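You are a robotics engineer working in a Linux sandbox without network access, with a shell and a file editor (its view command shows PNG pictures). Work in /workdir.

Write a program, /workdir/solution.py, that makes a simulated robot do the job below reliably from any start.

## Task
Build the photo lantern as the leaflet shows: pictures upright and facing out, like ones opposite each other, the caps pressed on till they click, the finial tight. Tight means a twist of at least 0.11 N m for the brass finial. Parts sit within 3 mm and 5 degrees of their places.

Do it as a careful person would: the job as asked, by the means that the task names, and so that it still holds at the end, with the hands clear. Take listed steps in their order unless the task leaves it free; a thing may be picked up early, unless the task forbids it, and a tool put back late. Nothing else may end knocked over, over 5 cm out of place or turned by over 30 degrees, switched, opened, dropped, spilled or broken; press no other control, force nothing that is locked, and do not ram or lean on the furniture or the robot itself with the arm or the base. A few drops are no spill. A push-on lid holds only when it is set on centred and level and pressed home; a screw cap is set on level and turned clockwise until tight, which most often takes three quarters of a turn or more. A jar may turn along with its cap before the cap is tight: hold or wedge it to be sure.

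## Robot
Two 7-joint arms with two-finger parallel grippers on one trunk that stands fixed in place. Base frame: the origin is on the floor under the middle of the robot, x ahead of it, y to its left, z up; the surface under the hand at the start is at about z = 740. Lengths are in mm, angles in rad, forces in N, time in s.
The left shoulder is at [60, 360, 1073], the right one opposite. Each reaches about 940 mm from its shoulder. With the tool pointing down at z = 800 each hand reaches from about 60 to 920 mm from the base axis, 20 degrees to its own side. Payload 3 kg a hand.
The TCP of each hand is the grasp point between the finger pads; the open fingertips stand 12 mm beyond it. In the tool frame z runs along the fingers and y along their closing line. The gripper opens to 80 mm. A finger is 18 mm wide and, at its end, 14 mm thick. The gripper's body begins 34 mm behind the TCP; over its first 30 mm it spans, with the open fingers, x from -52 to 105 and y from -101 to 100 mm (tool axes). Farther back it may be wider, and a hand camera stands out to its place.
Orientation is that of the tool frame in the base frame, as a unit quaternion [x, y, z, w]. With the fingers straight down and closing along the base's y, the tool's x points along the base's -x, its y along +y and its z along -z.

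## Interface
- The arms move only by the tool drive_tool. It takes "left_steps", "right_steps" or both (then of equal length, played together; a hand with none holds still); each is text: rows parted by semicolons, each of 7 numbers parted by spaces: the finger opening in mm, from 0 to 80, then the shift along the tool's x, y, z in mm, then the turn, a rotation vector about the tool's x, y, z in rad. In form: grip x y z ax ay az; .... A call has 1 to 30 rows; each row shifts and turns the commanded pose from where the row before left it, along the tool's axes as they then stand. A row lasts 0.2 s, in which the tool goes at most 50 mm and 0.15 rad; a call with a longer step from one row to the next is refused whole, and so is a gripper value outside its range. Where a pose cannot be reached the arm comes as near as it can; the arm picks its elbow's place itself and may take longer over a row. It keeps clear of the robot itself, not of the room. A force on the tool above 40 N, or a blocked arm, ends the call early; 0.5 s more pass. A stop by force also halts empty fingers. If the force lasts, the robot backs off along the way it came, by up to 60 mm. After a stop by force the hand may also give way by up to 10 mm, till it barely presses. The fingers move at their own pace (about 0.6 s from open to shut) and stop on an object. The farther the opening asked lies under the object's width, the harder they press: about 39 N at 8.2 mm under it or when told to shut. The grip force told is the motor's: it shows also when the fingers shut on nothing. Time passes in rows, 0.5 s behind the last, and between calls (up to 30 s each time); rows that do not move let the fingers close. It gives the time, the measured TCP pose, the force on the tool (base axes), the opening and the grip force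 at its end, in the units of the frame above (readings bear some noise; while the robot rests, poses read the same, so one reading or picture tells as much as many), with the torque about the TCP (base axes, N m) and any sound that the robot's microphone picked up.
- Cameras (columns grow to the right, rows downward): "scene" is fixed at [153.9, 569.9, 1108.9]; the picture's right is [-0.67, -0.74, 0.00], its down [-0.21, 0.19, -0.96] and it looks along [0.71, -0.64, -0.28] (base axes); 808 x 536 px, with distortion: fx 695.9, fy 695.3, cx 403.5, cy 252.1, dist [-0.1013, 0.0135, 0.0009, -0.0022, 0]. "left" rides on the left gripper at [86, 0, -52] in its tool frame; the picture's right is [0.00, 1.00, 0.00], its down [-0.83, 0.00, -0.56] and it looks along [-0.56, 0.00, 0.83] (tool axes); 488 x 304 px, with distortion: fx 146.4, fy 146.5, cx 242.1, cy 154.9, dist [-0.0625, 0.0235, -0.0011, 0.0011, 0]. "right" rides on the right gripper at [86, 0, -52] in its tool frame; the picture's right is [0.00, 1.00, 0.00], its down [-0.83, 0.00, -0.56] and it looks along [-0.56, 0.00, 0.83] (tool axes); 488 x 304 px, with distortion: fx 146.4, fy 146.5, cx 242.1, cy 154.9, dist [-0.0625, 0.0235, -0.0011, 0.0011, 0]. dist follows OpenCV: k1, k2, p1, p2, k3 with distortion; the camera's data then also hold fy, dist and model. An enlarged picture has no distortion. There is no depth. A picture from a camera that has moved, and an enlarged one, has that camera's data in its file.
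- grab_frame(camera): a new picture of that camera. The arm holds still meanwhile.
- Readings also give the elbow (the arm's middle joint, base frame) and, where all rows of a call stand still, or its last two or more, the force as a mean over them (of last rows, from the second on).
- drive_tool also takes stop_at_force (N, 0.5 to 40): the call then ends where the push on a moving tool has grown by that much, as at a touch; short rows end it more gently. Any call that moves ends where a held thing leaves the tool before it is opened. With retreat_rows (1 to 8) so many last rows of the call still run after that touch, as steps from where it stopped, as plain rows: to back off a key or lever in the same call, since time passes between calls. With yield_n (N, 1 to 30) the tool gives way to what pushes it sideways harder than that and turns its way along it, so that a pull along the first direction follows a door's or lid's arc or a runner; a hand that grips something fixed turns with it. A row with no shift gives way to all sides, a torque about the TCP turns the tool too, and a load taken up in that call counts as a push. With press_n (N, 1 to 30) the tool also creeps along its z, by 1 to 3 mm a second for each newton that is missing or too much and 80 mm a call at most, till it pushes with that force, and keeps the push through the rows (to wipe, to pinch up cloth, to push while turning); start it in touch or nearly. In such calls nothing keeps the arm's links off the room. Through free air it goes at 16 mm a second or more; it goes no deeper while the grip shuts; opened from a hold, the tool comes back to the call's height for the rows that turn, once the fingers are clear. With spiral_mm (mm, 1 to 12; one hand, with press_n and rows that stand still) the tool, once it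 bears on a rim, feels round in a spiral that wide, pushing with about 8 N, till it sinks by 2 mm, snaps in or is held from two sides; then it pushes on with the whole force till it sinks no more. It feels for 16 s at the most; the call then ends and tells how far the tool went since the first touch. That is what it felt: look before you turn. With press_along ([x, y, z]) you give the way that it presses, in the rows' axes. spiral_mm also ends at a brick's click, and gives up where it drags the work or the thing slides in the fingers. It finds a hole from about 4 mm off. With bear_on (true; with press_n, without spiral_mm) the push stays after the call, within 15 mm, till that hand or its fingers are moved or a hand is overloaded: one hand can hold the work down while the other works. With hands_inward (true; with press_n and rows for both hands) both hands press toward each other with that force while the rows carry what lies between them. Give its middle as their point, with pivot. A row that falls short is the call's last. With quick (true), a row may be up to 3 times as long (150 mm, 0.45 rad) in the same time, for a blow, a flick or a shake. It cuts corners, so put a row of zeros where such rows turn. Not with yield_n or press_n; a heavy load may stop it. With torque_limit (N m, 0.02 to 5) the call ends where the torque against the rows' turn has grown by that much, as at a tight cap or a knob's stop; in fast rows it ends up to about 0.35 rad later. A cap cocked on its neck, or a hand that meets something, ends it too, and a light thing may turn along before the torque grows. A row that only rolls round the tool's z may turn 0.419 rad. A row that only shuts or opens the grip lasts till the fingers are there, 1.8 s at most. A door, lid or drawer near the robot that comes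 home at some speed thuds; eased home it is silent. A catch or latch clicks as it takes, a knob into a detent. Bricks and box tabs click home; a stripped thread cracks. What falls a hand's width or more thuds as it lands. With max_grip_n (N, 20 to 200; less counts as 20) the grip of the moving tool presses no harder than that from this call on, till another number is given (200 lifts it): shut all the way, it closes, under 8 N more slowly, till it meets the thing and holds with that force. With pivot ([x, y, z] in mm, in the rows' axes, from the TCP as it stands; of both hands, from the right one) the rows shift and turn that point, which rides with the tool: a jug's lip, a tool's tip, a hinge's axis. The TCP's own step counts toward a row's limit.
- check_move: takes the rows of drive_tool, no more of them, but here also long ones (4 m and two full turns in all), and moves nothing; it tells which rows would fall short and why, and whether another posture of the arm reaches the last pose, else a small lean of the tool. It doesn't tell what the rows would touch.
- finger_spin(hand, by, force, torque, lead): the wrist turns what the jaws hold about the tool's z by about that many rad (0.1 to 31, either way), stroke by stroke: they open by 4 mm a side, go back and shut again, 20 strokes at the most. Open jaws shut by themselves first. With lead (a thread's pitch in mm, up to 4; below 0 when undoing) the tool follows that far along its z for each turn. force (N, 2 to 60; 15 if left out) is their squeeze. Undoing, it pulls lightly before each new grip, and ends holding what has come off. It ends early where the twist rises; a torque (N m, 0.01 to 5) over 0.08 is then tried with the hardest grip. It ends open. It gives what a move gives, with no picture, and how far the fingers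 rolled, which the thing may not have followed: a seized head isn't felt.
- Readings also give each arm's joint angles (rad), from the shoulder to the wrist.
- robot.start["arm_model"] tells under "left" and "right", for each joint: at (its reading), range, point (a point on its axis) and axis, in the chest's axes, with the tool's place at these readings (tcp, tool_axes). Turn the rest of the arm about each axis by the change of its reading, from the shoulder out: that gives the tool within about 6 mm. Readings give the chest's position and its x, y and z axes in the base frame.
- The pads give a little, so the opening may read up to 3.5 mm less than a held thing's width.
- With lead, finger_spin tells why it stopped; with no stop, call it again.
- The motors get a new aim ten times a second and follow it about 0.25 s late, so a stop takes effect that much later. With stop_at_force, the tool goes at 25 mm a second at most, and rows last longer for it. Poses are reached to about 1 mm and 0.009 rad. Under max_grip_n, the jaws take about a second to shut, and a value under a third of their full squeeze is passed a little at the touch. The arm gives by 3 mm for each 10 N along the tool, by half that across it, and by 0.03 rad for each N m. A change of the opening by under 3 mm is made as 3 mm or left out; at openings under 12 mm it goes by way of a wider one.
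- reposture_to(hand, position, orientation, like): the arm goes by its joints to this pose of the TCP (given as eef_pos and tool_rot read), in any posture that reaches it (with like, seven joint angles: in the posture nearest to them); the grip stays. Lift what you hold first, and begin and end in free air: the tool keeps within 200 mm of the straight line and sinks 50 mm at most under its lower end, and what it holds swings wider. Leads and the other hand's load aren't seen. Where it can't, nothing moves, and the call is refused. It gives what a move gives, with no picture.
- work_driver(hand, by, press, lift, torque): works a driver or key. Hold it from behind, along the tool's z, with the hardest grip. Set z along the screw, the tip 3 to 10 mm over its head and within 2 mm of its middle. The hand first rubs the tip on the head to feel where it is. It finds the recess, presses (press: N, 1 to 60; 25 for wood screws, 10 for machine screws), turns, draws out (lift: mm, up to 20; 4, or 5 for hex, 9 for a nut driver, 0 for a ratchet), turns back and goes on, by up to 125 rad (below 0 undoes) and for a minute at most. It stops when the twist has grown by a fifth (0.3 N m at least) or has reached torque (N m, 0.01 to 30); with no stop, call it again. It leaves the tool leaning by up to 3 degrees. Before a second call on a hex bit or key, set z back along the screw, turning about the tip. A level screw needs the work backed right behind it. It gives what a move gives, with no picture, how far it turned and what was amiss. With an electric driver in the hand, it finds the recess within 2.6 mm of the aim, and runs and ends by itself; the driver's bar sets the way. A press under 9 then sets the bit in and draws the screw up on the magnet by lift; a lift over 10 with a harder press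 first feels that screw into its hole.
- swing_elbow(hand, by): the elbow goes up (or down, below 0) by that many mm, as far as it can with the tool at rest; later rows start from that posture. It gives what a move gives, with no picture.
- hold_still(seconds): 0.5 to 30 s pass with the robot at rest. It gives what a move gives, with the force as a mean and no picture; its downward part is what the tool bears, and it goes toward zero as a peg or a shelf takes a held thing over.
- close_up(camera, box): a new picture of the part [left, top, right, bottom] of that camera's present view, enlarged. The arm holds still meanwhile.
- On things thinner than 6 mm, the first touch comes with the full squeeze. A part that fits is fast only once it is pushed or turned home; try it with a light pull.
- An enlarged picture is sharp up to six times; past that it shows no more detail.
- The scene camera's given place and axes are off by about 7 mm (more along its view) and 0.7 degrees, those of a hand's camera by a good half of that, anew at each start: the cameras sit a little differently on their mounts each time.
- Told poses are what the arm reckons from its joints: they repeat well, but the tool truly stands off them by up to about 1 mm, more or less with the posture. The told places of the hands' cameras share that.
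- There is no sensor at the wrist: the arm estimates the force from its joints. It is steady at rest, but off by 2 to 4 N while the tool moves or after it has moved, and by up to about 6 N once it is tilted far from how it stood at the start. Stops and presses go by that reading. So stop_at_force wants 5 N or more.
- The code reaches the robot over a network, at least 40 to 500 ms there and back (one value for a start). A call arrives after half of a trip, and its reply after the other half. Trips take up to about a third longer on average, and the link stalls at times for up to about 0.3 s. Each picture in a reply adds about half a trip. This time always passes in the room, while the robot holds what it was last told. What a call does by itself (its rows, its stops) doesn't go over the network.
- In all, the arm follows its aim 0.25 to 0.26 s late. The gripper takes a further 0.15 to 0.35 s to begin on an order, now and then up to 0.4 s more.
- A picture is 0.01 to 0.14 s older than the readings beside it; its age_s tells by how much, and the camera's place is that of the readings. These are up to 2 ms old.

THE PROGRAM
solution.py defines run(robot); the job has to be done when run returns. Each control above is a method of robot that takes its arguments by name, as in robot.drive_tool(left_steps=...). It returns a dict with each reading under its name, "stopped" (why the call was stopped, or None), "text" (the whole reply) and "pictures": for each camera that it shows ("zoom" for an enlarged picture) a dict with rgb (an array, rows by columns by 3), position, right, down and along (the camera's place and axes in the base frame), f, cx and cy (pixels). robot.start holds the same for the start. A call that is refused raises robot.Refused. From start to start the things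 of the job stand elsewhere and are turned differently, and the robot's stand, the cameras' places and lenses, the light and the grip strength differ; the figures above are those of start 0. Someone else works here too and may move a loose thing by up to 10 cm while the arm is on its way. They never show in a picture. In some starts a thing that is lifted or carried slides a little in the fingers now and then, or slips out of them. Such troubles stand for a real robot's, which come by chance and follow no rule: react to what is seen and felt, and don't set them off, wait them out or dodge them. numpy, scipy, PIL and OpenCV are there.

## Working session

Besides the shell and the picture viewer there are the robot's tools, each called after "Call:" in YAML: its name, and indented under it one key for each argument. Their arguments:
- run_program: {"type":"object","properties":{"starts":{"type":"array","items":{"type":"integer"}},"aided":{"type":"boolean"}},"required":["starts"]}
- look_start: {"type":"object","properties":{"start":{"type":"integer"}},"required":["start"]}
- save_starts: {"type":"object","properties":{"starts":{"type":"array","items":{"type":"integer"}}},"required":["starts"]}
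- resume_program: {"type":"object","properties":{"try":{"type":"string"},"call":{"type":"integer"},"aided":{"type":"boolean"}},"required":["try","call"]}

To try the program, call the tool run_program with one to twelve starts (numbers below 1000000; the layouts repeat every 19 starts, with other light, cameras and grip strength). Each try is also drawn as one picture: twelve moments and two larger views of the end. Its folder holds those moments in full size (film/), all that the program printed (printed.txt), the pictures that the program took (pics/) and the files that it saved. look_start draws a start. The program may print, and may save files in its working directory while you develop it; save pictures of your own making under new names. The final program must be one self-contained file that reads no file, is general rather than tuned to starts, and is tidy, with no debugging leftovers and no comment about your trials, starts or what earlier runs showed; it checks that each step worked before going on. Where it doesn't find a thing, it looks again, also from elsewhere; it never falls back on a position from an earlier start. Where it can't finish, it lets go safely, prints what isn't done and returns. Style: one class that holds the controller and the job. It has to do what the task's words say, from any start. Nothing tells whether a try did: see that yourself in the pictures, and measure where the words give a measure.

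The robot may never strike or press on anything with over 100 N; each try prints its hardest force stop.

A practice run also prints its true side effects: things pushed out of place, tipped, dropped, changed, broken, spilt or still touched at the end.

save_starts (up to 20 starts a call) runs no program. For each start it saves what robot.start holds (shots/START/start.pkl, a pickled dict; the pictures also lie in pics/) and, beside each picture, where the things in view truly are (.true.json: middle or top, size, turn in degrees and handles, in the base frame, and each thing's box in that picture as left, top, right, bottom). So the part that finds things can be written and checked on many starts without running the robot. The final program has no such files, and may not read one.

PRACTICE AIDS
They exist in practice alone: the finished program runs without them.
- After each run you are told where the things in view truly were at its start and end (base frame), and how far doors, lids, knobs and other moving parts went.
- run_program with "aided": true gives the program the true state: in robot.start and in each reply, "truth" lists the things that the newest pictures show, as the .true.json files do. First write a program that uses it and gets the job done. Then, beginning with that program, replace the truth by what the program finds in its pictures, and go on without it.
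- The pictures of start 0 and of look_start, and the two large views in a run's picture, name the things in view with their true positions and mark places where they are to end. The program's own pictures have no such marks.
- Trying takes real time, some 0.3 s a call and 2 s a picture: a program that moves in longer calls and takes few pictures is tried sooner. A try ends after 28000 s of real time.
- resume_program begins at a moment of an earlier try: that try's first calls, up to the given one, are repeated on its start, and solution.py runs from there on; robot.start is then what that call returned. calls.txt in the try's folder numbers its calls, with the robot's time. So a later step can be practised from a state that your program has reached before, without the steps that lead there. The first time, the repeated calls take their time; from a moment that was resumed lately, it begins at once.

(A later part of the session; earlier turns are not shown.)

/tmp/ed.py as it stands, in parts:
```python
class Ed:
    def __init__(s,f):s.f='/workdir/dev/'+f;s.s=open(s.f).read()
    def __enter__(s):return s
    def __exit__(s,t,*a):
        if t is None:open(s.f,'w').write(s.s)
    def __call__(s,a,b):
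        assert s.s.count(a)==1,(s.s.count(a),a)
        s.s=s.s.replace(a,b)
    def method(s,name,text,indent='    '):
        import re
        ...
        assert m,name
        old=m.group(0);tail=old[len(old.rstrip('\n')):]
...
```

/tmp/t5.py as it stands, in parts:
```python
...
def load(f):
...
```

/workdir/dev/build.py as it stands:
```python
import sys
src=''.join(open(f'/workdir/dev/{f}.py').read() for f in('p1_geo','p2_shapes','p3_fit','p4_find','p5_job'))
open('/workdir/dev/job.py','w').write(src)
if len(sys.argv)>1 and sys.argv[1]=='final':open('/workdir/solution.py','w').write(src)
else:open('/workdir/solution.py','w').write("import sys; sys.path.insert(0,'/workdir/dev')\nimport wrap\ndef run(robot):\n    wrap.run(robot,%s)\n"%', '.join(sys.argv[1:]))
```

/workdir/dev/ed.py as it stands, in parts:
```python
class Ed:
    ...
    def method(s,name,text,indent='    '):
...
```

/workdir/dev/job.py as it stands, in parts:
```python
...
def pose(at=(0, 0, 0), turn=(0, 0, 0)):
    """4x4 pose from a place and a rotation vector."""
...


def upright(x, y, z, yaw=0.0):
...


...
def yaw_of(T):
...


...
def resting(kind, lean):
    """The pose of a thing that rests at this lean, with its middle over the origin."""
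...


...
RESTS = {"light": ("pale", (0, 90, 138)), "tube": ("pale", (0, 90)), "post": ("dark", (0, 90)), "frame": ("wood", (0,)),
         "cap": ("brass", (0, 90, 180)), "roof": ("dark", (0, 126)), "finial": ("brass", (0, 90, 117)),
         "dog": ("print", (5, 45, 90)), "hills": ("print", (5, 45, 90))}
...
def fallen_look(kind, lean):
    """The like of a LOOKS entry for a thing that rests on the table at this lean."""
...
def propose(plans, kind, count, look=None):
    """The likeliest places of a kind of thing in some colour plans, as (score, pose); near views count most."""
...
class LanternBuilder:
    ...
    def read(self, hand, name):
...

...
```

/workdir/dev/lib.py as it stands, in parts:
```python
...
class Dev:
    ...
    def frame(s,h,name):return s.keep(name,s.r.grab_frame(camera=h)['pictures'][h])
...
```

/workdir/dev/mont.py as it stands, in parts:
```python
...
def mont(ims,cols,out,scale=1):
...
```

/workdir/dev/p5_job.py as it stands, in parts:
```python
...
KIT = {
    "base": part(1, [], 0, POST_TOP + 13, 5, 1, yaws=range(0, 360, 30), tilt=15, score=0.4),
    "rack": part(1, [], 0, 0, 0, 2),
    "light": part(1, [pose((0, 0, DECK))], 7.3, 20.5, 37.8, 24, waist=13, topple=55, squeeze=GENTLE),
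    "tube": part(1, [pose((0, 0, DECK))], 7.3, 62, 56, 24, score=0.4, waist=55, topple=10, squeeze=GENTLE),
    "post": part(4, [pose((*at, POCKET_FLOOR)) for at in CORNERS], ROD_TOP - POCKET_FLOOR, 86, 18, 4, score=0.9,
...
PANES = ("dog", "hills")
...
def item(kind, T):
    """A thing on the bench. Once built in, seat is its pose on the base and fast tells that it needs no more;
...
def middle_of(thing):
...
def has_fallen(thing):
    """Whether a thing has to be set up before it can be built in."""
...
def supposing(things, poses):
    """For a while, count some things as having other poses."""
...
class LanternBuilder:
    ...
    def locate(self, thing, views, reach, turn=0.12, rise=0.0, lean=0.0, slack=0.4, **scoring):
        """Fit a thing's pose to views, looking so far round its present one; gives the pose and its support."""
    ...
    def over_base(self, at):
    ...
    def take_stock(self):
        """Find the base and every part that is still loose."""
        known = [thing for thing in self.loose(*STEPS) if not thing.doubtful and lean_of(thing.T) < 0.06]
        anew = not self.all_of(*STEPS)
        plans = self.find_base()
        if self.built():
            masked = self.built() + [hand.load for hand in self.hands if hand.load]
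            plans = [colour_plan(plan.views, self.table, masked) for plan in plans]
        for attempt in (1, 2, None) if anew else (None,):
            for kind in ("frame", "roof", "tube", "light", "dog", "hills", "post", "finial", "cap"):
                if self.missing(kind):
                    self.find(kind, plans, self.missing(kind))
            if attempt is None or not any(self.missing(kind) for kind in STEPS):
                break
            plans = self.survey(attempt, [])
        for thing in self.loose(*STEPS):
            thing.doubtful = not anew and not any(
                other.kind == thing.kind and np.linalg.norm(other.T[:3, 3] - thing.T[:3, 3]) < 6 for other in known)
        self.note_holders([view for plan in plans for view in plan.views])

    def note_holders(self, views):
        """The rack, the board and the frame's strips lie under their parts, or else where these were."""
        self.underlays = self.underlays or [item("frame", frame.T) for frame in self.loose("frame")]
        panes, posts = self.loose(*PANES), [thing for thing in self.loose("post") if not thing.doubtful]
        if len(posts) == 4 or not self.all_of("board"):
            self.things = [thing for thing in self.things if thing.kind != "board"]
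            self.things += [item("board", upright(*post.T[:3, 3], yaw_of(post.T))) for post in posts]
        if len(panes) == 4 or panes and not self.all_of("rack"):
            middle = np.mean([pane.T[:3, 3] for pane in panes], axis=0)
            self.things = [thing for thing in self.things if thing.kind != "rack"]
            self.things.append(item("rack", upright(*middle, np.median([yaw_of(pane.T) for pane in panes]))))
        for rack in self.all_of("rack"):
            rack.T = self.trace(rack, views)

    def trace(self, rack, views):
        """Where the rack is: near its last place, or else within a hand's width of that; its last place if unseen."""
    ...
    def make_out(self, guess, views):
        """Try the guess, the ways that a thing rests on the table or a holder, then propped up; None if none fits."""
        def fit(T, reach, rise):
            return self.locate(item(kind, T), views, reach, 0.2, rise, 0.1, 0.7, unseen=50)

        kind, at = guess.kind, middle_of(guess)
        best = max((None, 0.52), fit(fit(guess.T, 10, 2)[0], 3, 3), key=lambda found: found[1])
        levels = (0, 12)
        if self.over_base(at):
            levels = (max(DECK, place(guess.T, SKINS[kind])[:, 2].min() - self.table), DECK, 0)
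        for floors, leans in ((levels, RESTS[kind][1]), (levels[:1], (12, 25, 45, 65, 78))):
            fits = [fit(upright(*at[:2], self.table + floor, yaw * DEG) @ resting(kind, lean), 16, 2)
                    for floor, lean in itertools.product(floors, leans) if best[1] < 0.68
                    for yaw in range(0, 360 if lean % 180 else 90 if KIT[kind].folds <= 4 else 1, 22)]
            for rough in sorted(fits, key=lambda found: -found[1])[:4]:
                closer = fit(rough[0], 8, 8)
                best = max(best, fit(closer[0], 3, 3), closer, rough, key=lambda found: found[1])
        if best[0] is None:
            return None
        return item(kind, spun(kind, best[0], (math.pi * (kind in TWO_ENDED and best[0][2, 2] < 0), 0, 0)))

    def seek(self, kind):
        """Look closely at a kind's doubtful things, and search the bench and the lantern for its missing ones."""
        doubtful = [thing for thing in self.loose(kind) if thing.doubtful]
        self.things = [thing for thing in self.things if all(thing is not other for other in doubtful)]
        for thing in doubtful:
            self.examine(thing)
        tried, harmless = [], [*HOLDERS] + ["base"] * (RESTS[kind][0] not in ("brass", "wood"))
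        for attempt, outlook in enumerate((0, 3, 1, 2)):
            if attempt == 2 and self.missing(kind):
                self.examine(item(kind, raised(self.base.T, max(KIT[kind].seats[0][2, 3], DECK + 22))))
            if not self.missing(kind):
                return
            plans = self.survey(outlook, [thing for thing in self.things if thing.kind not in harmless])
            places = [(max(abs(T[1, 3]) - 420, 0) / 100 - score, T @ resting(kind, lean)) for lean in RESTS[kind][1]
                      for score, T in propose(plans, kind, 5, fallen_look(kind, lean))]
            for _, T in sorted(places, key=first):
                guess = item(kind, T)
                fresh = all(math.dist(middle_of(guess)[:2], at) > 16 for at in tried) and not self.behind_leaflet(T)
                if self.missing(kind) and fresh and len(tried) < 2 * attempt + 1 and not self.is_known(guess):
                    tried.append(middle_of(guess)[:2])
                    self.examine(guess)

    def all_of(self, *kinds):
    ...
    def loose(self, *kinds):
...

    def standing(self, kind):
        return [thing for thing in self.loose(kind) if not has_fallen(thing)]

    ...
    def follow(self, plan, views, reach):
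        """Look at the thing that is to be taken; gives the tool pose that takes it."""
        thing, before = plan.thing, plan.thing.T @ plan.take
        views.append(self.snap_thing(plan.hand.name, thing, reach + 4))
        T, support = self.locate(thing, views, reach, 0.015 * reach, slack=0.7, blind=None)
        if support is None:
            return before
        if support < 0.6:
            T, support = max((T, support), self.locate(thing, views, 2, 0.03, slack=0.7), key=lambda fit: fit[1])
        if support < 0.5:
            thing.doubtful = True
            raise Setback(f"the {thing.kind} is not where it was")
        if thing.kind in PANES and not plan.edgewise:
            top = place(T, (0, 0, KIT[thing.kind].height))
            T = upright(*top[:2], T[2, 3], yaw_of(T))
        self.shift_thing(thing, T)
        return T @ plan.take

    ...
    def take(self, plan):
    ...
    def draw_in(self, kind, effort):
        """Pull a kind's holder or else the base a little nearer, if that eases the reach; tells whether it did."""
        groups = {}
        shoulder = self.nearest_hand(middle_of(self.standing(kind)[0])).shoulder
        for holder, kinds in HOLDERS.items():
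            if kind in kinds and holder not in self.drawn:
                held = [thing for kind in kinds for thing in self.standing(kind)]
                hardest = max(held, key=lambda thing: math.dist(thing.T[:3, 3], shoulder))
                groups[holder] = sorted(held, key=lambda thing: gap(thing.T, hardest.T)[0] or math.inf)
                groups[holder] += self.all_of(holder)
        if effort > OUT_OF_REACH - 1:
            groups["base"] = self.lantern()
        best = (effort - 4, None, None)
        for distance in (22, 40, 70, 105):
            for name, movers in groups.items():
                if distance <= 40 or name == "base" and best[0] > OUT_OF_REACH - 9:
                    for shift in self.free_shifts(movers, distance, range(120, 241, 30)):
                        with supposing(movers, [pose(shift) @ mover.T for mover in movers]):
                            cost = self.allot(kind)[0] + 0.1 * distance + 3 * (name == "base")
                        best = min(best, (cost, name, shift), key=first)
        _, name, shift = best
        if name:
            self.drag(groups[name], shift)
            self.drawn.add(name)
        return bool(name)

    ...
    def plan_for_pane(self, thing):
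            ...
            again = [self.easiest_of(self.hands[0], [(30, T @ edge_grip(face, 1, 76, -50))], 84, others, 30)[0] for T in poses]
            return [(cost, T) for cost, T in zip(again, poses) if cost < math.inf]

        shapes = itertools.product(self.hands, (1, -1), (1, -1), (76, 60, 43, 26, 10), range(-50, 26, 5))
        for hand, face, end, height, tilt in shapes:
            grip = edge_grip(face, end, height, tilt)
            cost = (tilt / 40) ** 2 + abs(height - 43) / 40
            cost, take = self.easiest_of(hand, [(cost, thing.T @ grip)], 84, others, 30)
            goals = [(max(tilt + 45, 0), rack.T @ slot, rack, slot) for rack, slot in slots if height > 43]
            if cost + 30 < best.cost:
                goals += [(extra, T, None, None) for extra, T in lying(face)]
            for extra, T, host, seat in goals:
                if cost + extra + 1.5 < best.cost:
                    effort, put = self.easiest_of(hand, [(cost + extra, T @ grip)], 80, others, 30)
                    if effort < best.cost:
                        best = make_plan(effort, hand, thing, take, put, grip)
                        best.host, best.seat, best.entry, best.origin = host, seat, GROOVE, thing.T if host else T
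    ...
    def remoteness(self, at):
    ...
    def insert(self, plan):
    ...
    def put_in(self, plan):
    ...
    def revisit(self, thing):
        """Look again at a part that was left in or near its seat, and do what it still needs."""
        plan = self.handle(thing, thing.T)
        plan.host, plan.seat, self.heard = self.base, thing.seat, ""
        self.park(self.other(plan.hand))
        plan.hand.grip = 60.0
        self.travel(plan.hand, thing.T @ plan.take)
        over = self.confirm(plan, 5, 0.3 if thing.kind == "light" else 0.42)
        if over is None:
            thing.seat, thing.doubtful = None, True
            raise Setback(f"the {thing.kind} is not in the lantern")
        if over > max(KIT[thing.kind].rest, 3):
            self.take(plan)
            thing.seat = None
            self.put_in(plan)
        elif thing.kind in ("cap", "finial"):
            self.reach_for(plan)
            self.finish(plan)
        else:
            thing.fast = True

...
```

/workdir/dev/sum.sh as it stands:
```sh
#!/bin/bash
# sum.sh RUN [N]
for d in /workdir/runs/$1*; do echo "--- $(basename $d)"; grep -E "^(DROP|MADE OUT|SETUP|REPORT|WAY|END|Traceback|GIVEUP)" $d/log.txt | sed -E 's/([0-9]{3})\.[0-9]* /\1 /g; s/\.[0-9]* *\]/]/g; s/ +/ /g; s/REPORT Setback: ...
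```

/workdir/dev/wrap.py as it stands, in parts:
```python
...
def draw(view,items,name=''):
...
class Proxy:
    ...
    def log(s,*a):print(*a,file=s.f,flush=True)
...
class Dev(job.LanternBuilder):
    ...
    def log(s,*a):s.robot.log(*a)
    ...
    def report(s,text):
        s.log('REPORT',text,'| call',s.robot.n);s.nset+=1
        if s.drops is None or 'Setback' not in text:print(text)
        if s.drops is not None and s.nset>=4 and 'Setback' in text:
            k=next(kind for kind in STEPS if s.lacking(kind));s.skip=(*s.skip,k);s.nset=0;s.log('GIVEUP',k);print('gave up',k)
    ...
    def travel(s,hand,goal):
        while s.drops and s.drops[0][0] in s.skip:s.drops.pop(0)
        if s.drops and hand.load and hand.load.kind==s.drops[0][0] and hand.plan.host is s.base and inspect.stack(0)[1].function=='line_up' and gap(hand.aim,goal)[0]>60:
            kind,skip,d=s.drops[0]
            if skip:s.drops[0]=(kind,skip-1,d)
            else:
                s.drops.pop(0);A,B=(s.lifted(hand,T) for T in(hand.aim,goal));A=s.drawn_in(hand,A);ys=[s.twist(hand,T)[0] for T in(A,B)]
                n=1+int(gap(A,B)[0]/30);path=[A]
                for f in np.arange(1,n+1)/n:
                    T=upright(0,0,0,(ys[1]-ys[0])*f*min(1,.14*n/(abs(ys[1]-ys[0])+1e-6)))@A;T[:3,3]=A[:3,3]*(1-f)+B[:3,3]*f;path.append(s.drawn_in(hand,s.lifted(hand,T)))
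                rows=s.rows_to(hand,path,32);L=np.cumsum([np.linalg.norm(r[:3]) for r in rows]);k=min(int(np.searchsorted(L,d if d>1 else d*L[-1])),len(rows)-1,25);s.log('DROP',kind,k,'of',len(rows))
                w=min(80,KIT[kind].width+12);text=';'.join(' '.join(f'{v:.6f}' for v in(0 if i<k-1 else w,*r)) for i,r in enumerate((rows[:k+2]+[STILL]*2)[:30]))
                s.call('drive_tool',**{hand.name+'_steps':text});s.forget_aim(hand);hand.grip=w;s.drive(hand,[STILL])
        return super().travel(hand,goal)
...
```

```bash
cd /workdir/dev; for s in 158 160 161; do ./sum.sh 049_start$s 50 | grep -v "^SETUP none" | cut -c1-140; done
```

```text
--- 049_start158
DROP dog 8 of 13
the dog has slipped out. #360
SAW dog at [762 272 771] #412 dog [773 275 767] lean 65 head -166 sup 0.79 fit81
SETUP dog left cost 38.2 yaw 14 tilt 0 at [765 273 788] > yaw 60 tilt 25 at [631 305 757] lean 90 None
the fingers missed the dog. #471
SAW dog at [772 276 767 ] #506 dog [764 293 760] lean 78 head -164 sup 0.80 fit91
SETUP dog left cost 38.0 yaw 15 tilt 3 at [783 298 770] > yaw 60 tilt 15 at [628 294 756] lean 90 None
the hand does not get down to the dog. #514
SAW dog at [763 293 760] #547 dog [763 293 760] lean 78 head -164 sup 0.75 fit94
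SETUP dog left cost 38.1 yaw -165 tilt -3 at [782 297 770] > yaw -120 tilt -15 at [628 294 756] lean 90 None
the dog is not where it was. #551
SAW dog at [763 293 760] #585 dog [764 293 760 ] lean 78 head -165 sup 0.76 fit98
SETUP dog left cost 38.3 yaw 15 tilt 13 at [783 297 771] > yaw 60 tilt 25 at [628 294 757] lean 90 None
the hand does not get down to the dog. #595
GIVEUP dog
SAW hills at [742 210 791 ] #628 hills [741 205 791] lean 0 head 176 sup 0.85 fit101
SAW hills at [876 344 771] #661 hills [820 321 792] lean 3 head -173 sup 0.80 fit101
DROP hills 10 of 13
the hills has slipped out. #674
the hills is not in the lantern. #704
SAW hills at [712 79.15 807] #736 hills [765 119 765] lean 55 head -86 sup 0.56 fit108
SETUP hills left cost 37.1 yaw -86 tilt 20 at [765 128 777 ] > yaw -120 tilt -15 at [620 300 756] lean 90 None
SAW hills at [620 299 746] #818 hills [620 300 741] lean 90 head -120 sup 0.76 fit118
SETUP hills left cost 6.2 yaw -120 tilt -50 at [612 285 757] > yaw 4 tilt 40 at [803 322 808] lean 90 rack
SAW hills at [819 323 791] #881 hills [819 323 791] lean 0 head 174 sup 0.80 fit123
DROP hills 7 of 13
the hills has slipped out. #894
SAW hills at [746 162 771] #947 hills [759 164 761] lean 90 head 95 sup 0.77 fit127
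SETUP hills left cost 38.9 yaw -84 tilt 23 at [767 131 776] > yaw 60 tilt 25 at [636 328 757] lean 90 None
SAW hills at [620 299 744 ] #980 hills [620 300 741] lean 90 head -120 sup 0.81 fit129
SETUP hills left cost 6.2 yaw -120 tilt -50 at [612 286 757] > yaw 4 tilt 40 at [803 322 808] lean 90 rack
SAW hills at [818 324 791] #1043 hills [817 324 791] lean 2 head -175 sup 0.81 fit135
REPORT The lantern is built. #1106
END real 1847 cpu 206
--- 049_start160
DROP light 10 of 12
the light has slipped out. #99
the light is not in the lantern. #126
SAW light at [753 25.67 784] #155 None
SAW light at [740 54. 753] #184 light [725 59.91 783] lean 0 head 103 sup 0.77 fit36
WAY base [-34.64 20. 0]
SETUP light left cost 55.9 yaw -152 tilt -10 at [724 59.43 785] > yaw -60 tilt -10 at [620 180 760] lean 0 None
the light is not where it was. #218
SAW light at [725 59.91 783] #248 None
SAW light at [698 78. 753] #276 light [688 80.23 783] lean 1 head 114 sup 0.77 fit42
SETUP options shift_lantern:12 62/64/65 relocate:4 162/163/163
SETUP lantern [ 22.5 -38.97 0] []
WAY base [ 22.5 -38.97 0]
SAW light at [643 118 759] #315 light [643 118 760] lean 0 head 130 sup 0.74 fit45
DROP post 5 of 12
the post has slipped out. #422
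SAW post at [ 906 -173 797] #457 post [ 904 -172 798] lean 0 head 162 sup 0.68 fit67
DROP dog 10 of 12
the dog has slipped out. #653
the dog is not in the lantern. #683
SAW dog at [768 49.19 806] #715 dog [805 126 757 ] lean 82 head 99 sup 0.65 fit123
SETUP options slide:30 142/143/143 shift_lantern:16 148/148/149
SETUP slide dog left at [833 147 785] yaw -165 tilt -20 to [802 146 757 ] turn -15
SAW dog at [802 146 757 ] #807 dog [807 137 755] lean 81 head 92 sup 0.75 fit138
SETUP options slide:26 53/55/146 shift_lantern:16 54/56/59 relocate:1 132
SETUP lantern [ -0. -25. 0] []
WAY post [ -0. -25. 0]
SAW dog at [807 137 755] #850 dog [808 136 755] lean 81 head 92 sup 0.77 fit141
SETUP dog left cost 39.0 yaw -90 tilt 10 at [805 117 767 ] > yaw 60 tilt 20 at [628 294 755] lean 90 None
SAW dog at [619 279 742] #881 dog [620 279 740] lean 90 head -120 sup 0.72 fit143
SETUP dog left cost 6.6 yaw -120 tilt -45 at [603 250 756] > yaw 3 tilt 45 at [825 199 826] lean 90 rack
SAW dog at [844 201 791] #952 dog [844 200 790] lean 0 head 22 sup 0.82 fit149
SAW hills at [838 313 790] #1019 hills [848 313 791] lean 2 head -0 sup 0.81 fit157
SAW hills at [754 210 790] #1033 hills [762 212 790] lean 3 head 3 sup 0.85 fit157
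DROP hills 10 of 17
the hills has slipped out. #1046
SAW hills at [767 213 790] #1080 hills [766 212 791] lean 3 head 5 sup 0.84 fit161
SAW hills at [874 -2. 740] #1110 hills [863 2.3 740] lean 90 head -175 sup 0.75 fit161
SETUP options shift_lantern:20 175/176/177
SETUP lantern [-21.65 -12.5 0] []
WAY post [-21.65 -12.5 0]
SAW hills at [863 2.3 740] #1208 hills [863 2.13 740] lean 90 head 5 sup 0.77 fit171
SETUP options shift_lantern:20 77/174/174
SETUP lantern [-50. 86.6 0] ['cap', 'cap']
SETUP clear cap left [614 115 747] > [620 280 754]
--- 049_start161
DROP frame 13 of 15
the frame has slipped out. #579
the frame is not in the lantern. #610
SAW frame at [713 14.68 855 ] #657 None
SAW frame at [ 718 -304 743] #683 None
SAW frame at [ 796 -308 743] #715 None
SAW frame at [ 804 -260 743] #725 None
SAW frame at [713 12.99 855] #737 None
SAW frame at [ 792 -286 743] #763 None
SAW frame at [836 428 743] #775 None
SAW frame at [874 -58. 743] #803 None
SAW frame at [758 -18. 743] #813 None
no frame stands ready to be taken. #813
SAW frame at [ 718 -304 743] #859 None
SAW frame at [ 796 -308 743] #891 None
SAW frame at [ 802 -260 743] #901 None
SAW frame at [713 13.27 855] #913 None
SAW frame at [ 794 -284 743] #939 None
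SAW frame at [836 428 743] #951 None
SAW frame at [874 -58. 743] #979 None
SAW frame at [758 -18. 743] #989 None
no frame stands ready to be taken. #989
GIVEUP frame
DROP cap 6 of 10
the cap has slipped out. #1019
SAW cap at [ 676 -114 746] #1086 cap [ 676 -114 744] lean 180 head 15 sup 0.72 fit119
SETUP options relocate:3 55/58/72 shift_lantern:14 69/72/72 push:2 69/72
SETUP clear roof right [ 723 -135 765] > [ 720 -180 782]
SAW roof at [ 720 -179 766 ] #1278 roof [ 720 -180 766] lean 0 head 93 sup 0.74 fit146
SETUP cap left cost 45.3 yaw -150 tilt -55 at [ 676 -114 754] > yaw -120 tilt 30 at [660 220 755] lean 95 None
SAW cap at [655 211 753] #1317 cap [661 224 747] lean 179 head -63 sup 0.72 fit148
SETUP cap left cost 40.5 yaw -123 tilt -55 at [661 224 755] > yaw -120 tilt 30 at [660 280 755] lean 95 None
SAW cap at [656 273 754 ] #1349 cap [656 276 747 ] lean 88 head -120 sup 0.72 fit150
SETUP cap left cost 9.3 yaw -120 tilt -55 at [655 275 755] > yaw -90 tilt 30 at [660 220 755] lean 3 None
SAW cap at [659 211 752] #1381 cap [659 211 747] lean 0 head 120 sup 0.75 fit152
DROP roof 10 of 12
the roof has slipped out. #1438
the roof is not in the lantern. #1470
SAW roof at [713 12.21 878] #1517 None
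SAW roof at [ 604 -290 759] #1543 roof [ 618 -278 759] lean 127 head 11 sup 0.85 fit164
SETUP roof right cost 16.2 yaw 11 tilt -50 at [ 629 -276 755] > yaw 90 tilt 45 at [ 660 -180 790] lean 32 None
the hand does not get down to the roof. #1552
SAW roof at [ 618 -278 759] #1600 roof [ 618 -278 759 ] lean 127 head 11 sup 0.84 fit167
SETUP roof right cost 18.8 yaw 11 tilt -35 at [ 629 -276 755] > yaw 90 tilt 45 at [ 680 -180 790] lean 47 None
SAW roof at [ 680 -186 780] #1635 roof [ 679 -208 766] lean 0 head 42 sup 0.80 fit169
the base is not where it was. #1695
GIVEUP roof
REPORT The lantern is built. #1704
END real 4251 cpu 1123
```

```bash
cd /workdir/dev; for s in 162 163; do ./sum.sh 049_start$s 45 | grep -v "^SETUP none" | cut -c1-140; done
```

```text
--- 049_start162
DROP frame 10 of 14
the frame has slipped out. #576
SAW frame at [700 -32.73 889] #607 None
SAW frame at [ 716 -120 742] #635 frame [ 710 -123 757] lean 0 head 86 sup 0.82 fit115
SETUP options relocate:4 125/138/138 shift_lantern:10 138/138/139
SETUP clear roof right [ 715 -119 765] > [640 140 783]
the roof is not where it was. #638
SAW frame at [ 718 -120 742] #684 frame [ 710 -123 756] lean 0 head 78 sup 0.83 fit118
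SETUP options relocate:4 125/138/138 shift_lantern:10 138/138/139
SETUP clear roof right [ 720 -118 765] > [640 140 783]
the roof is not where it was. #687
SAW frame at [ 718 -120 742] #733 frame [ 710 -123 757 ] lean 0 head 45 sup 0.83 fit121
SETUP options relocate:4 125/138/138 shift_lantern:10 138/138/139
SETUP clear roof right [ 719 -118 765] > [640 140 783]
the roof is not where it was. #736
GIVEUP frame
the cap is not where it was. #762
SAW cap at [571 -73.71 746] #794 cap [571 -73.82 748] lean 0 head 155 sup 0.78 fit128
DROP cap 7 of 9
the cap has slipped out. #896
the cap is not in the lantern. #926
SAW cap at [677 -30.61 866] #955 None
SAW cap at [656 -54. 746] #984 cap [656 -55.16 748 ] lean 1 head -136 sup 0.75 fit147
the hand does not get down to the cap. #992
WAY post [-11. 19.05 0]
the cap is not where it was. #1056
GIVEUP cap
SAW roof at [ 720 -118 765] #1087 None
SAW roof at [ 700 -128 758] #1114 None
SAW roof at [ 714 -116 758] #1146 None
SAW roof at [ 718 -144 758] #1156 None
SAW roof at [700 39.54 879 ] #1168 None
SAW roof at [ 680 -116 758] #1195 None
SAW roof at [ 708 -162 758] #1205 None
SAW roof at [686 -98. 758] #1233 None
SAW roof at [ 668 -132 758] #1243 None
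no roof stands ready to be taken. #1243
SAW roof at [ 720 -119 765] #1272 None
SAW roof at [ 700 -128 758] #1299 None
SAW roof at [ 714 -116 758] #1331 None
SAW roof at [ 718 -144 758] #1341 None
SAW roof at [700 39.48 879] #1353 None
--- 049_start163
DROP post 8 of 14
the post has slipped out. #228
SAW post at [ 782 -258 749] #278 post [ 782 -260 749] lean 90 head -87 sup 0.73 fit56
SETUP post right cost 12.9 yaw 93 tilt -40 at [ 780 -234 756] > yaw -60 tilt 50 at [ 620 -220 812] lean 180 None
SAW post at [ 623 -225 786] #392 post [ 624 -226 786] lean 0 head -174 sup 0.76 fit74
DROP frame 14 of 15
the frame has slipped out. #677
the frame is not in the lantern. #708
SAW frame at [719 20.63 856] #737 None
SAW frame at [ 742 -124 744] #764 frame [ 730 -123 765] lean 11 head 72 sup 0.90 fit120
SETUP options relocate:1 131 shift_lantern:10 141/141/141
SETUP clear roof right [ 741 -124 767] > [ 620 -220 784]
the roof is not where it was. #767
SAW frame at [ 742 -122 744] #814 frame [ 730 -123 764] lean 11 head 72 sup 0.90 fit123
SETUP options relocate:1 131 shift_lantern:10 141/141/141
SETUP clear roof right [ 741 -122 767] > [ 620 -220 784]
the roof is not where it was. #817
GIVEUP frame
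SAW roof at [ 741 -124 767] #1094 None
SAW roof at [ 722 -128 760] #1122 None
SAW roof at [ 742 -130 760] #1154 None
SAW roof at [540 190 760] #1166 None
SAW roof at [721 21.19 880] #1176 None
SAW roof at [ 706 -106 760] #1203 None
SAW roof at [ 750 -110 760] #1213 None
SAW roof at [ 732 -102 760] #1242 None
SAW roof at [ 724 -156 767] #1252 None
no roof stands ready to be taken. #1252
SAW roof at [ 741 -124 767 ] #1279 None
SAW roof at [ 722 -128 760] #1306 None
SAW roof at [ 742 -130 760] #1338 None
SAW roof at [540 190 760] #1350 None
SAW roof at [719 21.14 880] #1360 None
SAW roof at [ 704 -106 760] #1387 None
SAW roof at [732 -98. 760] #1397 None
SAW roof at [ 726 -156 767] #1426 None
SAW roof at [662 -66. 767] #1436 None
no roof stands ready to be taken. #1436
SAW roof at [ 741 -124 767] #1464 None
SAW roof at [ 722 -126 760] #1491 None
SAW roof at [ 742 -130 760] #1523 None
SAW roof at [540 188 760] #1535 None
SAW roof at [719 21.25 880] #1545 None
```

```bash
cd /workdir/dev; python3 - <<'E'
from ed import Ed
with Ed('p5_job.py') as e:
    e.method('note_holders','''    def note_holders(self, views):
        """The rack, the board and the frame's strips lie under their parts, or else where these were."""
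        self.underlays = self.underlays or [item("frame", frame.T) for frame in self.loose("frame")]
        posts = [thing for thing in self.standing("post") if not thing.doubtful]
        if len(posts) == 4 or not self.all_of("board"):
            self.things = [thing for thing in self.things if thing.kind != "board"]
            self.things += [item("board", upright(*post.T[:3, 3], yaw_of(post.T))) for post in posts]
        places, panes = [rack.T for rack in self.all_of("rack")], [pane.T for pane in self.standing(*PANES)]
        if panes:
            places.append(upright(*np.mean(panes, axis=0)[:2, 3], self.table + 8, np.median([*map(yaw_of, panes)])))
        if places:
            self.things += [] if self.all_of("rack") else [item("rack", places[0])]
            self.trace(*self.all_of("rack"), places, views)
''')
    e.method('trace','''    def trace(self, rack, places, views):
        """Find the rack at one of these places, or else within a hand's width of the first; it stays there if unseen."""
        around = [pose((x, y, 0)) @ places[0] for x, y in itertools.product((0, -60, 60), repeat=2)]
        for n, T in enumerate(places + around):
            for reach, turn in ((45, 0.25), (12, 0.12))[n < len(places):]:
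                with supposing([rack], [T]):
                    T, support = self.locate(rack, views, reach, turn)
            if support > 0.5:
                rack.T = T
                return
''')
    e('''    def standing(self, kind):
        return [thing for thing in self.loose(kind) if not has_fallen(thing)]''','''    def standing(self, *kinds):
        return [thing for thing in self.loose(*kinds) if not has_fallen(thing)]''')
    e("held = [thing for kind in kinds for thing in self.standing(kind)]","held = self.standing(*kinds)")
    e('''        if support < 0.6:
            T, support = max((T, support), self.locate(thing, views, 2, 0.03, slack=0.7), key=lambda fit: fit[1])
        if support < 0.5:
''','''        if support < 0.6:
            near = self.locate(thing, views, 2, 0.03, slack=0.7)
            T, support = near if near[1] > support - 0.1 * has_fallen(thing) else (T, support)
        if support < (0.3 if has_fallen(thing) else 0.5):
''')
    e("best = max((None, 0.52), fit(","best = max((None, 0.46 if kind == \"post\" else 0.52), fit(")
    e('''        if over > max(KIT[thing.kind].rest, 3):
            self.take(plan)
            thing.seat = None
            self.put_in(plan)
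''','''        if over > max(KIT[thing.kind].rest, 3) or thing.kind in PANES:
            thing.seat, thing.doubtful = None, True
            self.take(plan)
            self.put_in(plan)
''')
    e('''        """Look again at a part that was left in or near its seat, and do what it still needs."""''','''        """Look again at a part that was left in or near its seat, and do what it still needs.

        A pane is put in anew, as the empty grooves look much like its edges.
        """''')
    e('''            goals = [(max(tilt + 45, 0), rack.T @ slot, rack, slot) for rack, slot in slots if height > 43]''',
      '''            goals = [(max(tilt + 45, 0) + max(self.remoteness((rack.T @ slot)[:3, 3]) - 730, 0) / 8, rack.T @ slot, rack, slot)
                     for rack, slot in slots if height > 43]''')
with Ed('wrap.py') as e:
    e("s.log('DROP',kind,k,'of',len(rows))","s.log('DROP',kind,k,'of',len(rows));s.nset=-1")
    e("s.nset>=4","s.nset>=5")
E
python3 build.py; W=230 ./around.sh 049_start158 "the fingers missed the dog" 14 0 | grep -v swing_to;  W=230 ./around.sh 049_start158 "does not get down to the dog" 6 0 2| grep -v swing_to; python3 lk.py 049_start158/look412 049_start158/look506
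```

```text
 fit88 measure<confirm 0.97 l1.00/16 l1.00/11 s0.99/76 s0.94/49 r0.94/33 r0.90/29 l1.00/22 l1.00/28 s1.00/43 s0.97/33 r0.93/14 r1.00/19 base=[ 0.03 -0.53 0.25 0.24 0.3 0.62] part=[ 1.01 0. 0.6 -0.58 -3.91 1.46] scene=[-1.1 0.88 0.
 off<confirm 1.13 0.34 4.4
==== dog call 461 real 694 cpu 62
SETUP dog left cost 38.2 yaw 14 tilt 0 at [765.16 273.32 788.98] str 627 bend 0 > yaw 60 tilt 25 at [631.5 305.28 757.06] str 476 bend 0 lean 90 None (0s)
#462 t549.7 l travel<travel<reach_for<grasp n3 p[665.2,58.0,900.3] F[-2.0,-1.7,-0.2] w80.0/0.1 q1.76,-1.52 
 fit89 locate<follow 1.00 l1.00/171 thing=[-1.89 0.59 -0.14 -0. 0. -4.78]
#466 t558.9 l reach_for<grasp<take<relocate n3 {'stop_at_force': 15} p[763.1,274.0,809.2] F[-0.7,-1.2,0.5] w80.0/0.0 q1.52,0.37 
 fit90 locate<follow 1.00 l1.00/171 l1.00/146 thing=[ 0.18 -0.01 -0.3 -0. 0. 2.43]
#468 t560.8 l straddle<reach_for<grasp<take n2 {'stop_at_force': 9} p[766.0,278.4,796.4] F[0.8,-0.1,0.9] w80.0/0.0 q1.52,0.34 
#469 t564.9 l straddle<reach_for<grasp<take n17 {'stop_at_force': 13} p[763.9,271.0,787.4] F[1.0,-0.5,-0.3] w80.0/0.0 q1.50,0.37 
#470 t566.5 l straddle<reach_for<grasp<take n4 {'stop_at_force': 7} p[762.8,270.8,786.3] F[2.3,0.6,5.2] w80.0/0.0 q1.51,0.37 
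#471 t570.9 l set_grip<grasp<take<relocate<relocate n2 {'max_grip_n': 20} p[761.2,270.1,783.2] F[-0.4,-1.7,-1.0] w0.0/24.2 q1.51,0.37 
REPORT Setback: the fingers missed the dog. | call 471
 fit92 locate<follow 1.00 l1.00/116 thing=[-0.26 0.32 0.01 -0. 0. 0.84]
#512 t631.7 l reach_for<grasp<take<relocate n4 {'stop_at_force': 15} p[783.1,298.3,794.0] F[-0.4,-1.0,0.0] w80.0/0.1 q1.44,0.40 
 fit93 locate<follow 1.00 l1.00/116 l1.00/151 thing=[-0.04 -0.1 0.02 0. -0. -0.41]
#514 t633.8 l straddle<reach_for<grasp<take n2 {'stop_at_force': 9} p[787.2,295.9,788.8] F[-0.4,0.7,3.6] w80.0/0.1 q1.41,0.43 stopped in row 2 (left hand): TOUCH
REPORT Setback: the hand does not get down to the dog. | call 514
--
 fit99 locate<follow 1.00 l1.00/106 thing=[-0.24 0.12 0.1 -0. -0. 2.36]
#591 t741.5 l reach_for<grasp<take<relocate n4 {'stop_at_force': 15} p[783.5,297.6,794.2] F[-0.1,-1.0,0.0] w80.0/0.0 q1.59,0.51 
 fit100 locate<follow 1.00 l1.00/106 l1.00/131 thing=[ 0.01 -0.03 0.05 -0. -0. -0.11]
#593 t743.5 l straddle<reach_for<grasp<take n2 {'stop_at_force': 9} p[786.4,293.9,782.0] F[0.4,0.2,2.7] w80.0/0.1 q1.56,0.55 
#594 t747.6 l straddle<reach_for<grasp<take n17 {'stop_at_force': 13} p[784.5,297.5,778.2] F[0.4,-5.4,11.2] w80.0/0.0 q1.59,0.52 
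#595 t750.1 l straddle<reach_for<grasp<take n12 {'stop_at_force': 7} p[786.0,297.7,779.1] F[0.3,-0.6,4.9] w80.0/0.0 q1.60,0.53 stopped in row 8 (left hand): TOUCH
REPORT Setback: the hand does not get down to the dog. | call 595
049_start158/look412 dog [762. 272.] dog [774. 276. 768.] face [-0.41 -0.1  -0.91] lean 65 head -166 sup 0.78 1s
049_start158/look506 dog [772. 276.] dog [764. 293. 760.] face [-0.22 -0.02 -0.98] lean 78 head -164 sup 0.80 1s
```

View /tmp/a.png

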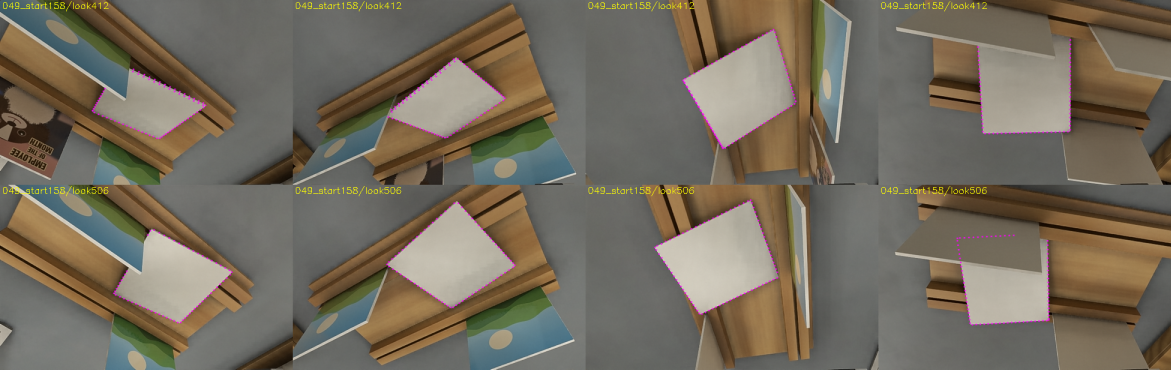

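```bash
cd /workdir/dev; python3 - <<'E'
from ed import Ed
with Ed('p5_job.py') as e:
    e('''            if (away < size).all() and math.dist(middle_of(other)[:2], thing.T[:2, 3]) < np.linalg.norm(size) + 20:
                return True
''','''            apart = math.dist(middle_of(other)[:2], thing.T[:2, 3])
            if apart < 22 if has_fallen(other) else (away < size).all():
                return True
''')
    e('''        self.seek(kind)
        if kind == "frame" and''','''        for sought in PANES if kind in PANES else [kind]:
            self.seek(sought)
        if kind == "frame" and''')
E
python3 build.py; cat > /tmp/v.py <<'E'
import sys;sys.path.insert(0,'/workdir/dev')
from wrap import *
from mont import mont
ims=[]
for a in sys.argv[1:]:
    g,at,views,*_=pickle.load(open(f'/workdir/runs/{a}.pkl','rb'));ims+=[draw(v,[],a) for v in views[:3]]
mont(ims,3,'/tmp/a.png',.85)
E
python3 /tmp/v.py 049_start161/look657 049_start162/look635 049_start163/look764
```

```text
(no output)
```

View /tmp/a.png

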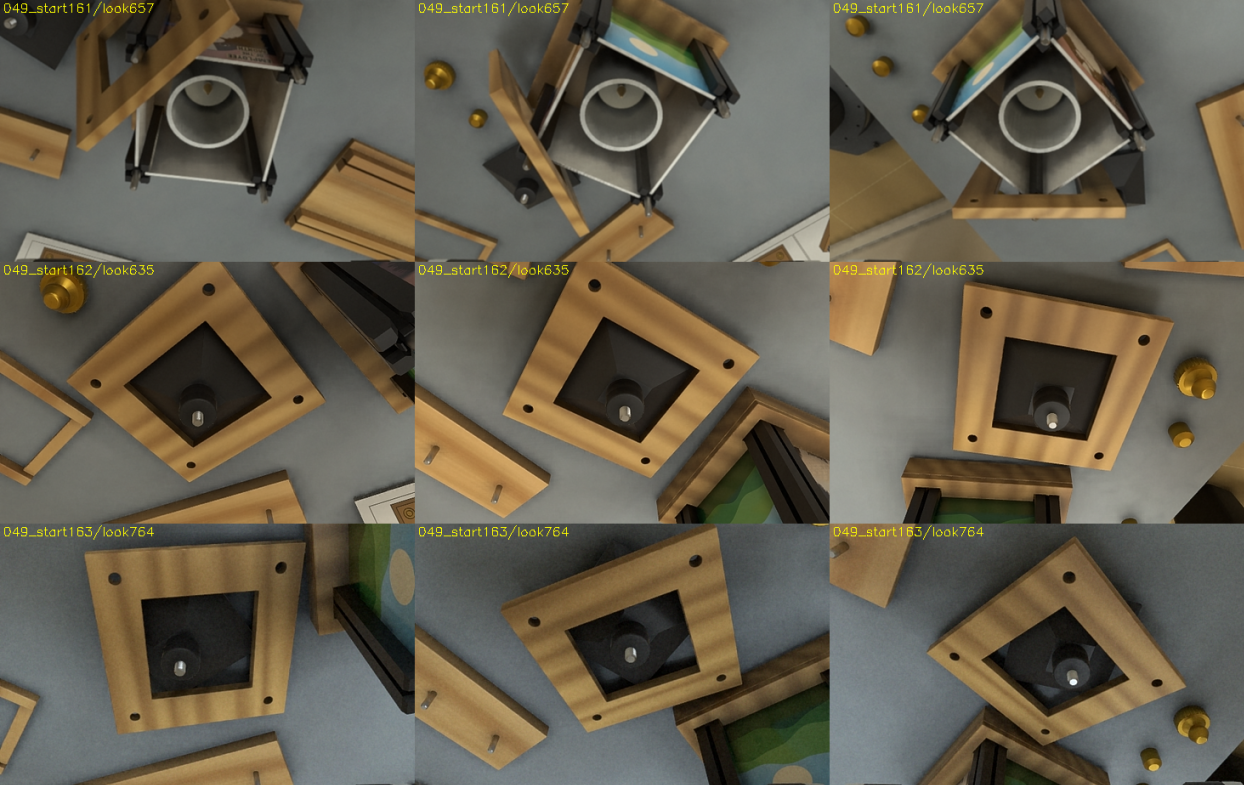

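```bash
cd /workdir/runs; python3 - <<'E'
import glob,re,collections
C=collections.Counter();N=collections.Counter();seen=set()
for f in sorted(glob.glob('0*/log.txt')):
    L=open(f).read().split('\n');lastdrop=-99;plan=None
    for i,l in enumerate(L):
        if l.startswith('PLAN'):plan=l;N[l.split()[1]]+=1
        if l.startswith('DROP'):lastdrop=i
        m=re.match(r'REPORT Setback: the (\w+) has slipped',l)
        if m and i-lastdrop>8:
            prev=[x for x in L[max(0,i-6):i] if x.startswith('#')]
            p=re.search(r' p\[([^\]]*)\]',prev[-1])[1] if prev else ''
            src=re.search(r'from \[([^\]]*)\]',plan)[1] if plan else ''
            key=(f.split('start')[1].split('/')[0],m[1])
            if key in seen:continue
            seen.add(key);C[m[1]]+=1
            print(f[:-8],m[1],'src',[round(float(x)) for x in src.split()[:2]],'noticed',[round(float(x)) for x in p.split(',')],prev[-1].split()[3][:34] if prev else '')
print(C,N)
E
```

```text
025_start101 light src [679, 175] noticed [683, 160, 906] travel<line_up
025_start101 tube src [671, 267] noticed [671, 266, 823] take
025_start101 post src [826, -79] noticed [827, -79, 861] take
025_start101 frame src [680, -286] noticed [643, -74, 975] travel<park<survey
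025_start112 post src [844, -339] noticed [843, -334, 973] travel<line_up
026_start1 roof src [724, -103] noticed [721, -34, 937] travel<line_up
026_start111 post src [872, -182] noticed [871, -182, 861] take
026_start111 roof src [752, -137] noticed [754, -108, 938] travel<line_up
029_start1 dog src [843, 236] noticed [841, 254, 855] take
029_start112 light src [643, 168] noticed [684, 92, 908] travel<line_up
029_start116 hills src [853, 313] noticed [808, 229, 974] travel<line_up
029_start119 post src [876, -226] noticed [877, -226, 860] take
029_start119 dog src [760, 325] noticed [758, 303, 972] travel<line_up
029_start119 hills src [748, 212] noticed [742, 181, 972] travel<line_up
029_start15 hills src [756, 151] noticed [757, 157, 974] travel<line_up
032_start116 dog src [864, 201] noticed [682, 285, 901] travel<set_down
033_start101 hills src [834, 310] noticed [830, 292, 854] take
033_start15 cap src [701, 106] noticed [702, 107, 779] take
043_start123 post src [624, 226] noticed [624, 226, 955] travel<line_up
043_start127 post src [848, -146] noticed [620, -220, 958] travel<set_down
043_start127 finial src [692, -195] noticed [645, -174, 940] travel<set_down
046_start143 tube src [647, 237] noticed [646, 237, 949] travel<travel<line_up<insert
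046_start146 tube src [654, 266] noticed [621, 260, 807] set_down<relocate<relocate<set_up
046_start147 dog src [819, 148] noticed [600, 294, 901] travel<travel<line_up<insert
046_start149 frame src [671, -271] noticed [626, -272, 900] travel<travel<line_up<insert
046_start149 roof src [755, -138] noticed [754, -138, 805] take
049_start153 post src [857, -5] noticed [856, -5, 860] take
Counter({'post': 7, 'dog': 4, 'hills': 4, 'tube': 3, 'roof': 3, 'light': 2, 'frame': 2, 'cap': 1, 'finial': 1}) Counter({'post': 383, 'cap': 206, 'dog': 176, 'hills': 172, 'light': 111, 'tube': 99, 'frame': 64, 'roof': 58, 'finial': 52})
```

```bash
cd /workdir/dev; python3 - <<'E'
from ed import Ed
with Ed('p5_job.py') as e:
    e('''            places = [(max(abs(T[1, 3]) - 420, 0) / 100 - score, T @ resting(kind, lean)) for lean in RESTS[kind][1]
                      for score, T in propose(plans, kind, 5, fallen_look(kind, lean))]
''','''            places = [(max(abs(T[1, 3]) - 420, 0) / 100 + 0.3 * self.over_base(T[:3, 3]) - score, T @ resting(kind, lean))
                      for lean in RESTS[kind][1] for score, T in propose(plans, kind, 5, fallen_look(kind, lean))]
''')
import random
random.seed(5)
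D={}
for s in range(164,176):
    r=lambda:random.choice([random.randint(2,130),random.randint(100,250)])
    D[s]=([('post',random.randint(0,3),r()),('dog',random.randint(0,1),r()),('hills',0,r()),('hills',1,r())],'hills')
D[0]=([],None)
open('/tmp/x.drops','w').write(repr(D));print(D)
E
python3 build.py "None,0,'/tmp/x.drops'"; python3 /tmp/undef.py; python3 virt.py 0 job 2>&1 | tail -5
```

```text
{164: ([('post', 2, 93), ('dog', 1, 65), ('hills', 0, 195), ('hills', 1, 65)], 'hills'), 165: ([('post', 1, 155), ('dog', 1, 48), ('hills', 0, 135), ('hills', 1, 34)], 'hills'), 166: ([('post', 0, 55), ('dog', 0, 76), ('hills', 0, 54), ('hills', 1, 100)], 'hills'), 167: ([('post', 2, 108), ('dog', 1, 184), ('hills', 0, 2), ('hills', 1, 190)], 'hills'), 168: ([('post', 3, 147), ('dog', 1, 114), ('hills', 0, 191), ('hills', 1, 240)], 'hills'), 169: ([('post', 2, 98), ('dog', 1, 13), ('hills', 0, 162), ('hills', 1, 231)], 'hills'), 170: ([('post', 2, 127), ('dog', 1, 11), ('hills', 0, 187), ('hills', 1, 187)], 'hills'), 171: ([('post', 0, 181), ('dog', 0, 138), ('hills', 0, 125), ('hills', 1, 236)], 'hills'), 172: ([('post', 0, 188), ('dog', 1, 109), ('hills', 0, 226), ('hills', 1, 55)], 'hills'), 173: ([('post', 3, 143), ('dog', 1, 115), ('hills', 0, 136), ('hills', 1, 233)], 'hills'), 174: ([('post', 3, 222), ('dog', 1, 122), ('hills', 0, 30), ('hills', 1, 129)], 'hills'), 175: ([('post', 0, 169), ('dog', 0, 93), ('hills', 0, 193), ('hills', 1, 167)], 'hills'), 0: ([], None)}
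unused .blocked c
unused .hand_boxes w
unused .box_distance ahead
unused .scan_edges line
unused .refine doubt
unused .LanternBuilder.sight line
unused .LanternBuilder.locate frame
unused .LanternBuilder.find_base spent
unused .LanternBuilder.take_stock masked
unused .LanternBuilder.make_out_pane free
unused .LanternBuilder.free_slots tree
unused .LanternBuilder.seek harmless
unused .LanternBuilder.seek plans
unused .LanternBuilder.nearness back
unused .LanternBuilder.clearance x
unused .LanternBuilder.straddle hinge
unused .LanternBuilder.free_moves own
unused .LanternBuilder.free_moves pivot
unused .LanternBuilder.free_moves tree
unused .LanternBuilder.ways_to_set_up left
unused .LanternBuilder.ways_to_move kit
unused .LanternBuilder.plan_for_pane.lying flat
unused .LanternBuilder.ways_to_push rolls
unused .LanternBuilder.ways_to_push headings
unused .LanternBuilder.pressing_points hull
unused .LanternBuilder.measure foot
no attr set()
long [308, 515, 526, 533, 556, 961, 1038, 1156, 1219, 1256, 1280, 1308, 1361, 1462, 1638, 1753, 1767, 1806, 1815, 1823, 1953, 2016, 2078, 2331]
9 5 3 5 5 5 4 6 8 5 7 4 6 6 6 6 3 5
11 5 3 6 3 5 3 8 9 9 5 4 6 6 6 6 3 5
13 5 3 6 5 4 4 7 6 6 6 4 6 6 6 6 3 5
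15 6 3 6 7 4 4 9 10 6 10 4 7 7 6 6 4 7 hills[-40   0]
17 5 3 7 4 4 3 7 6 6 5 4 7 6 6 9 3 5 hills[-40   0]
```

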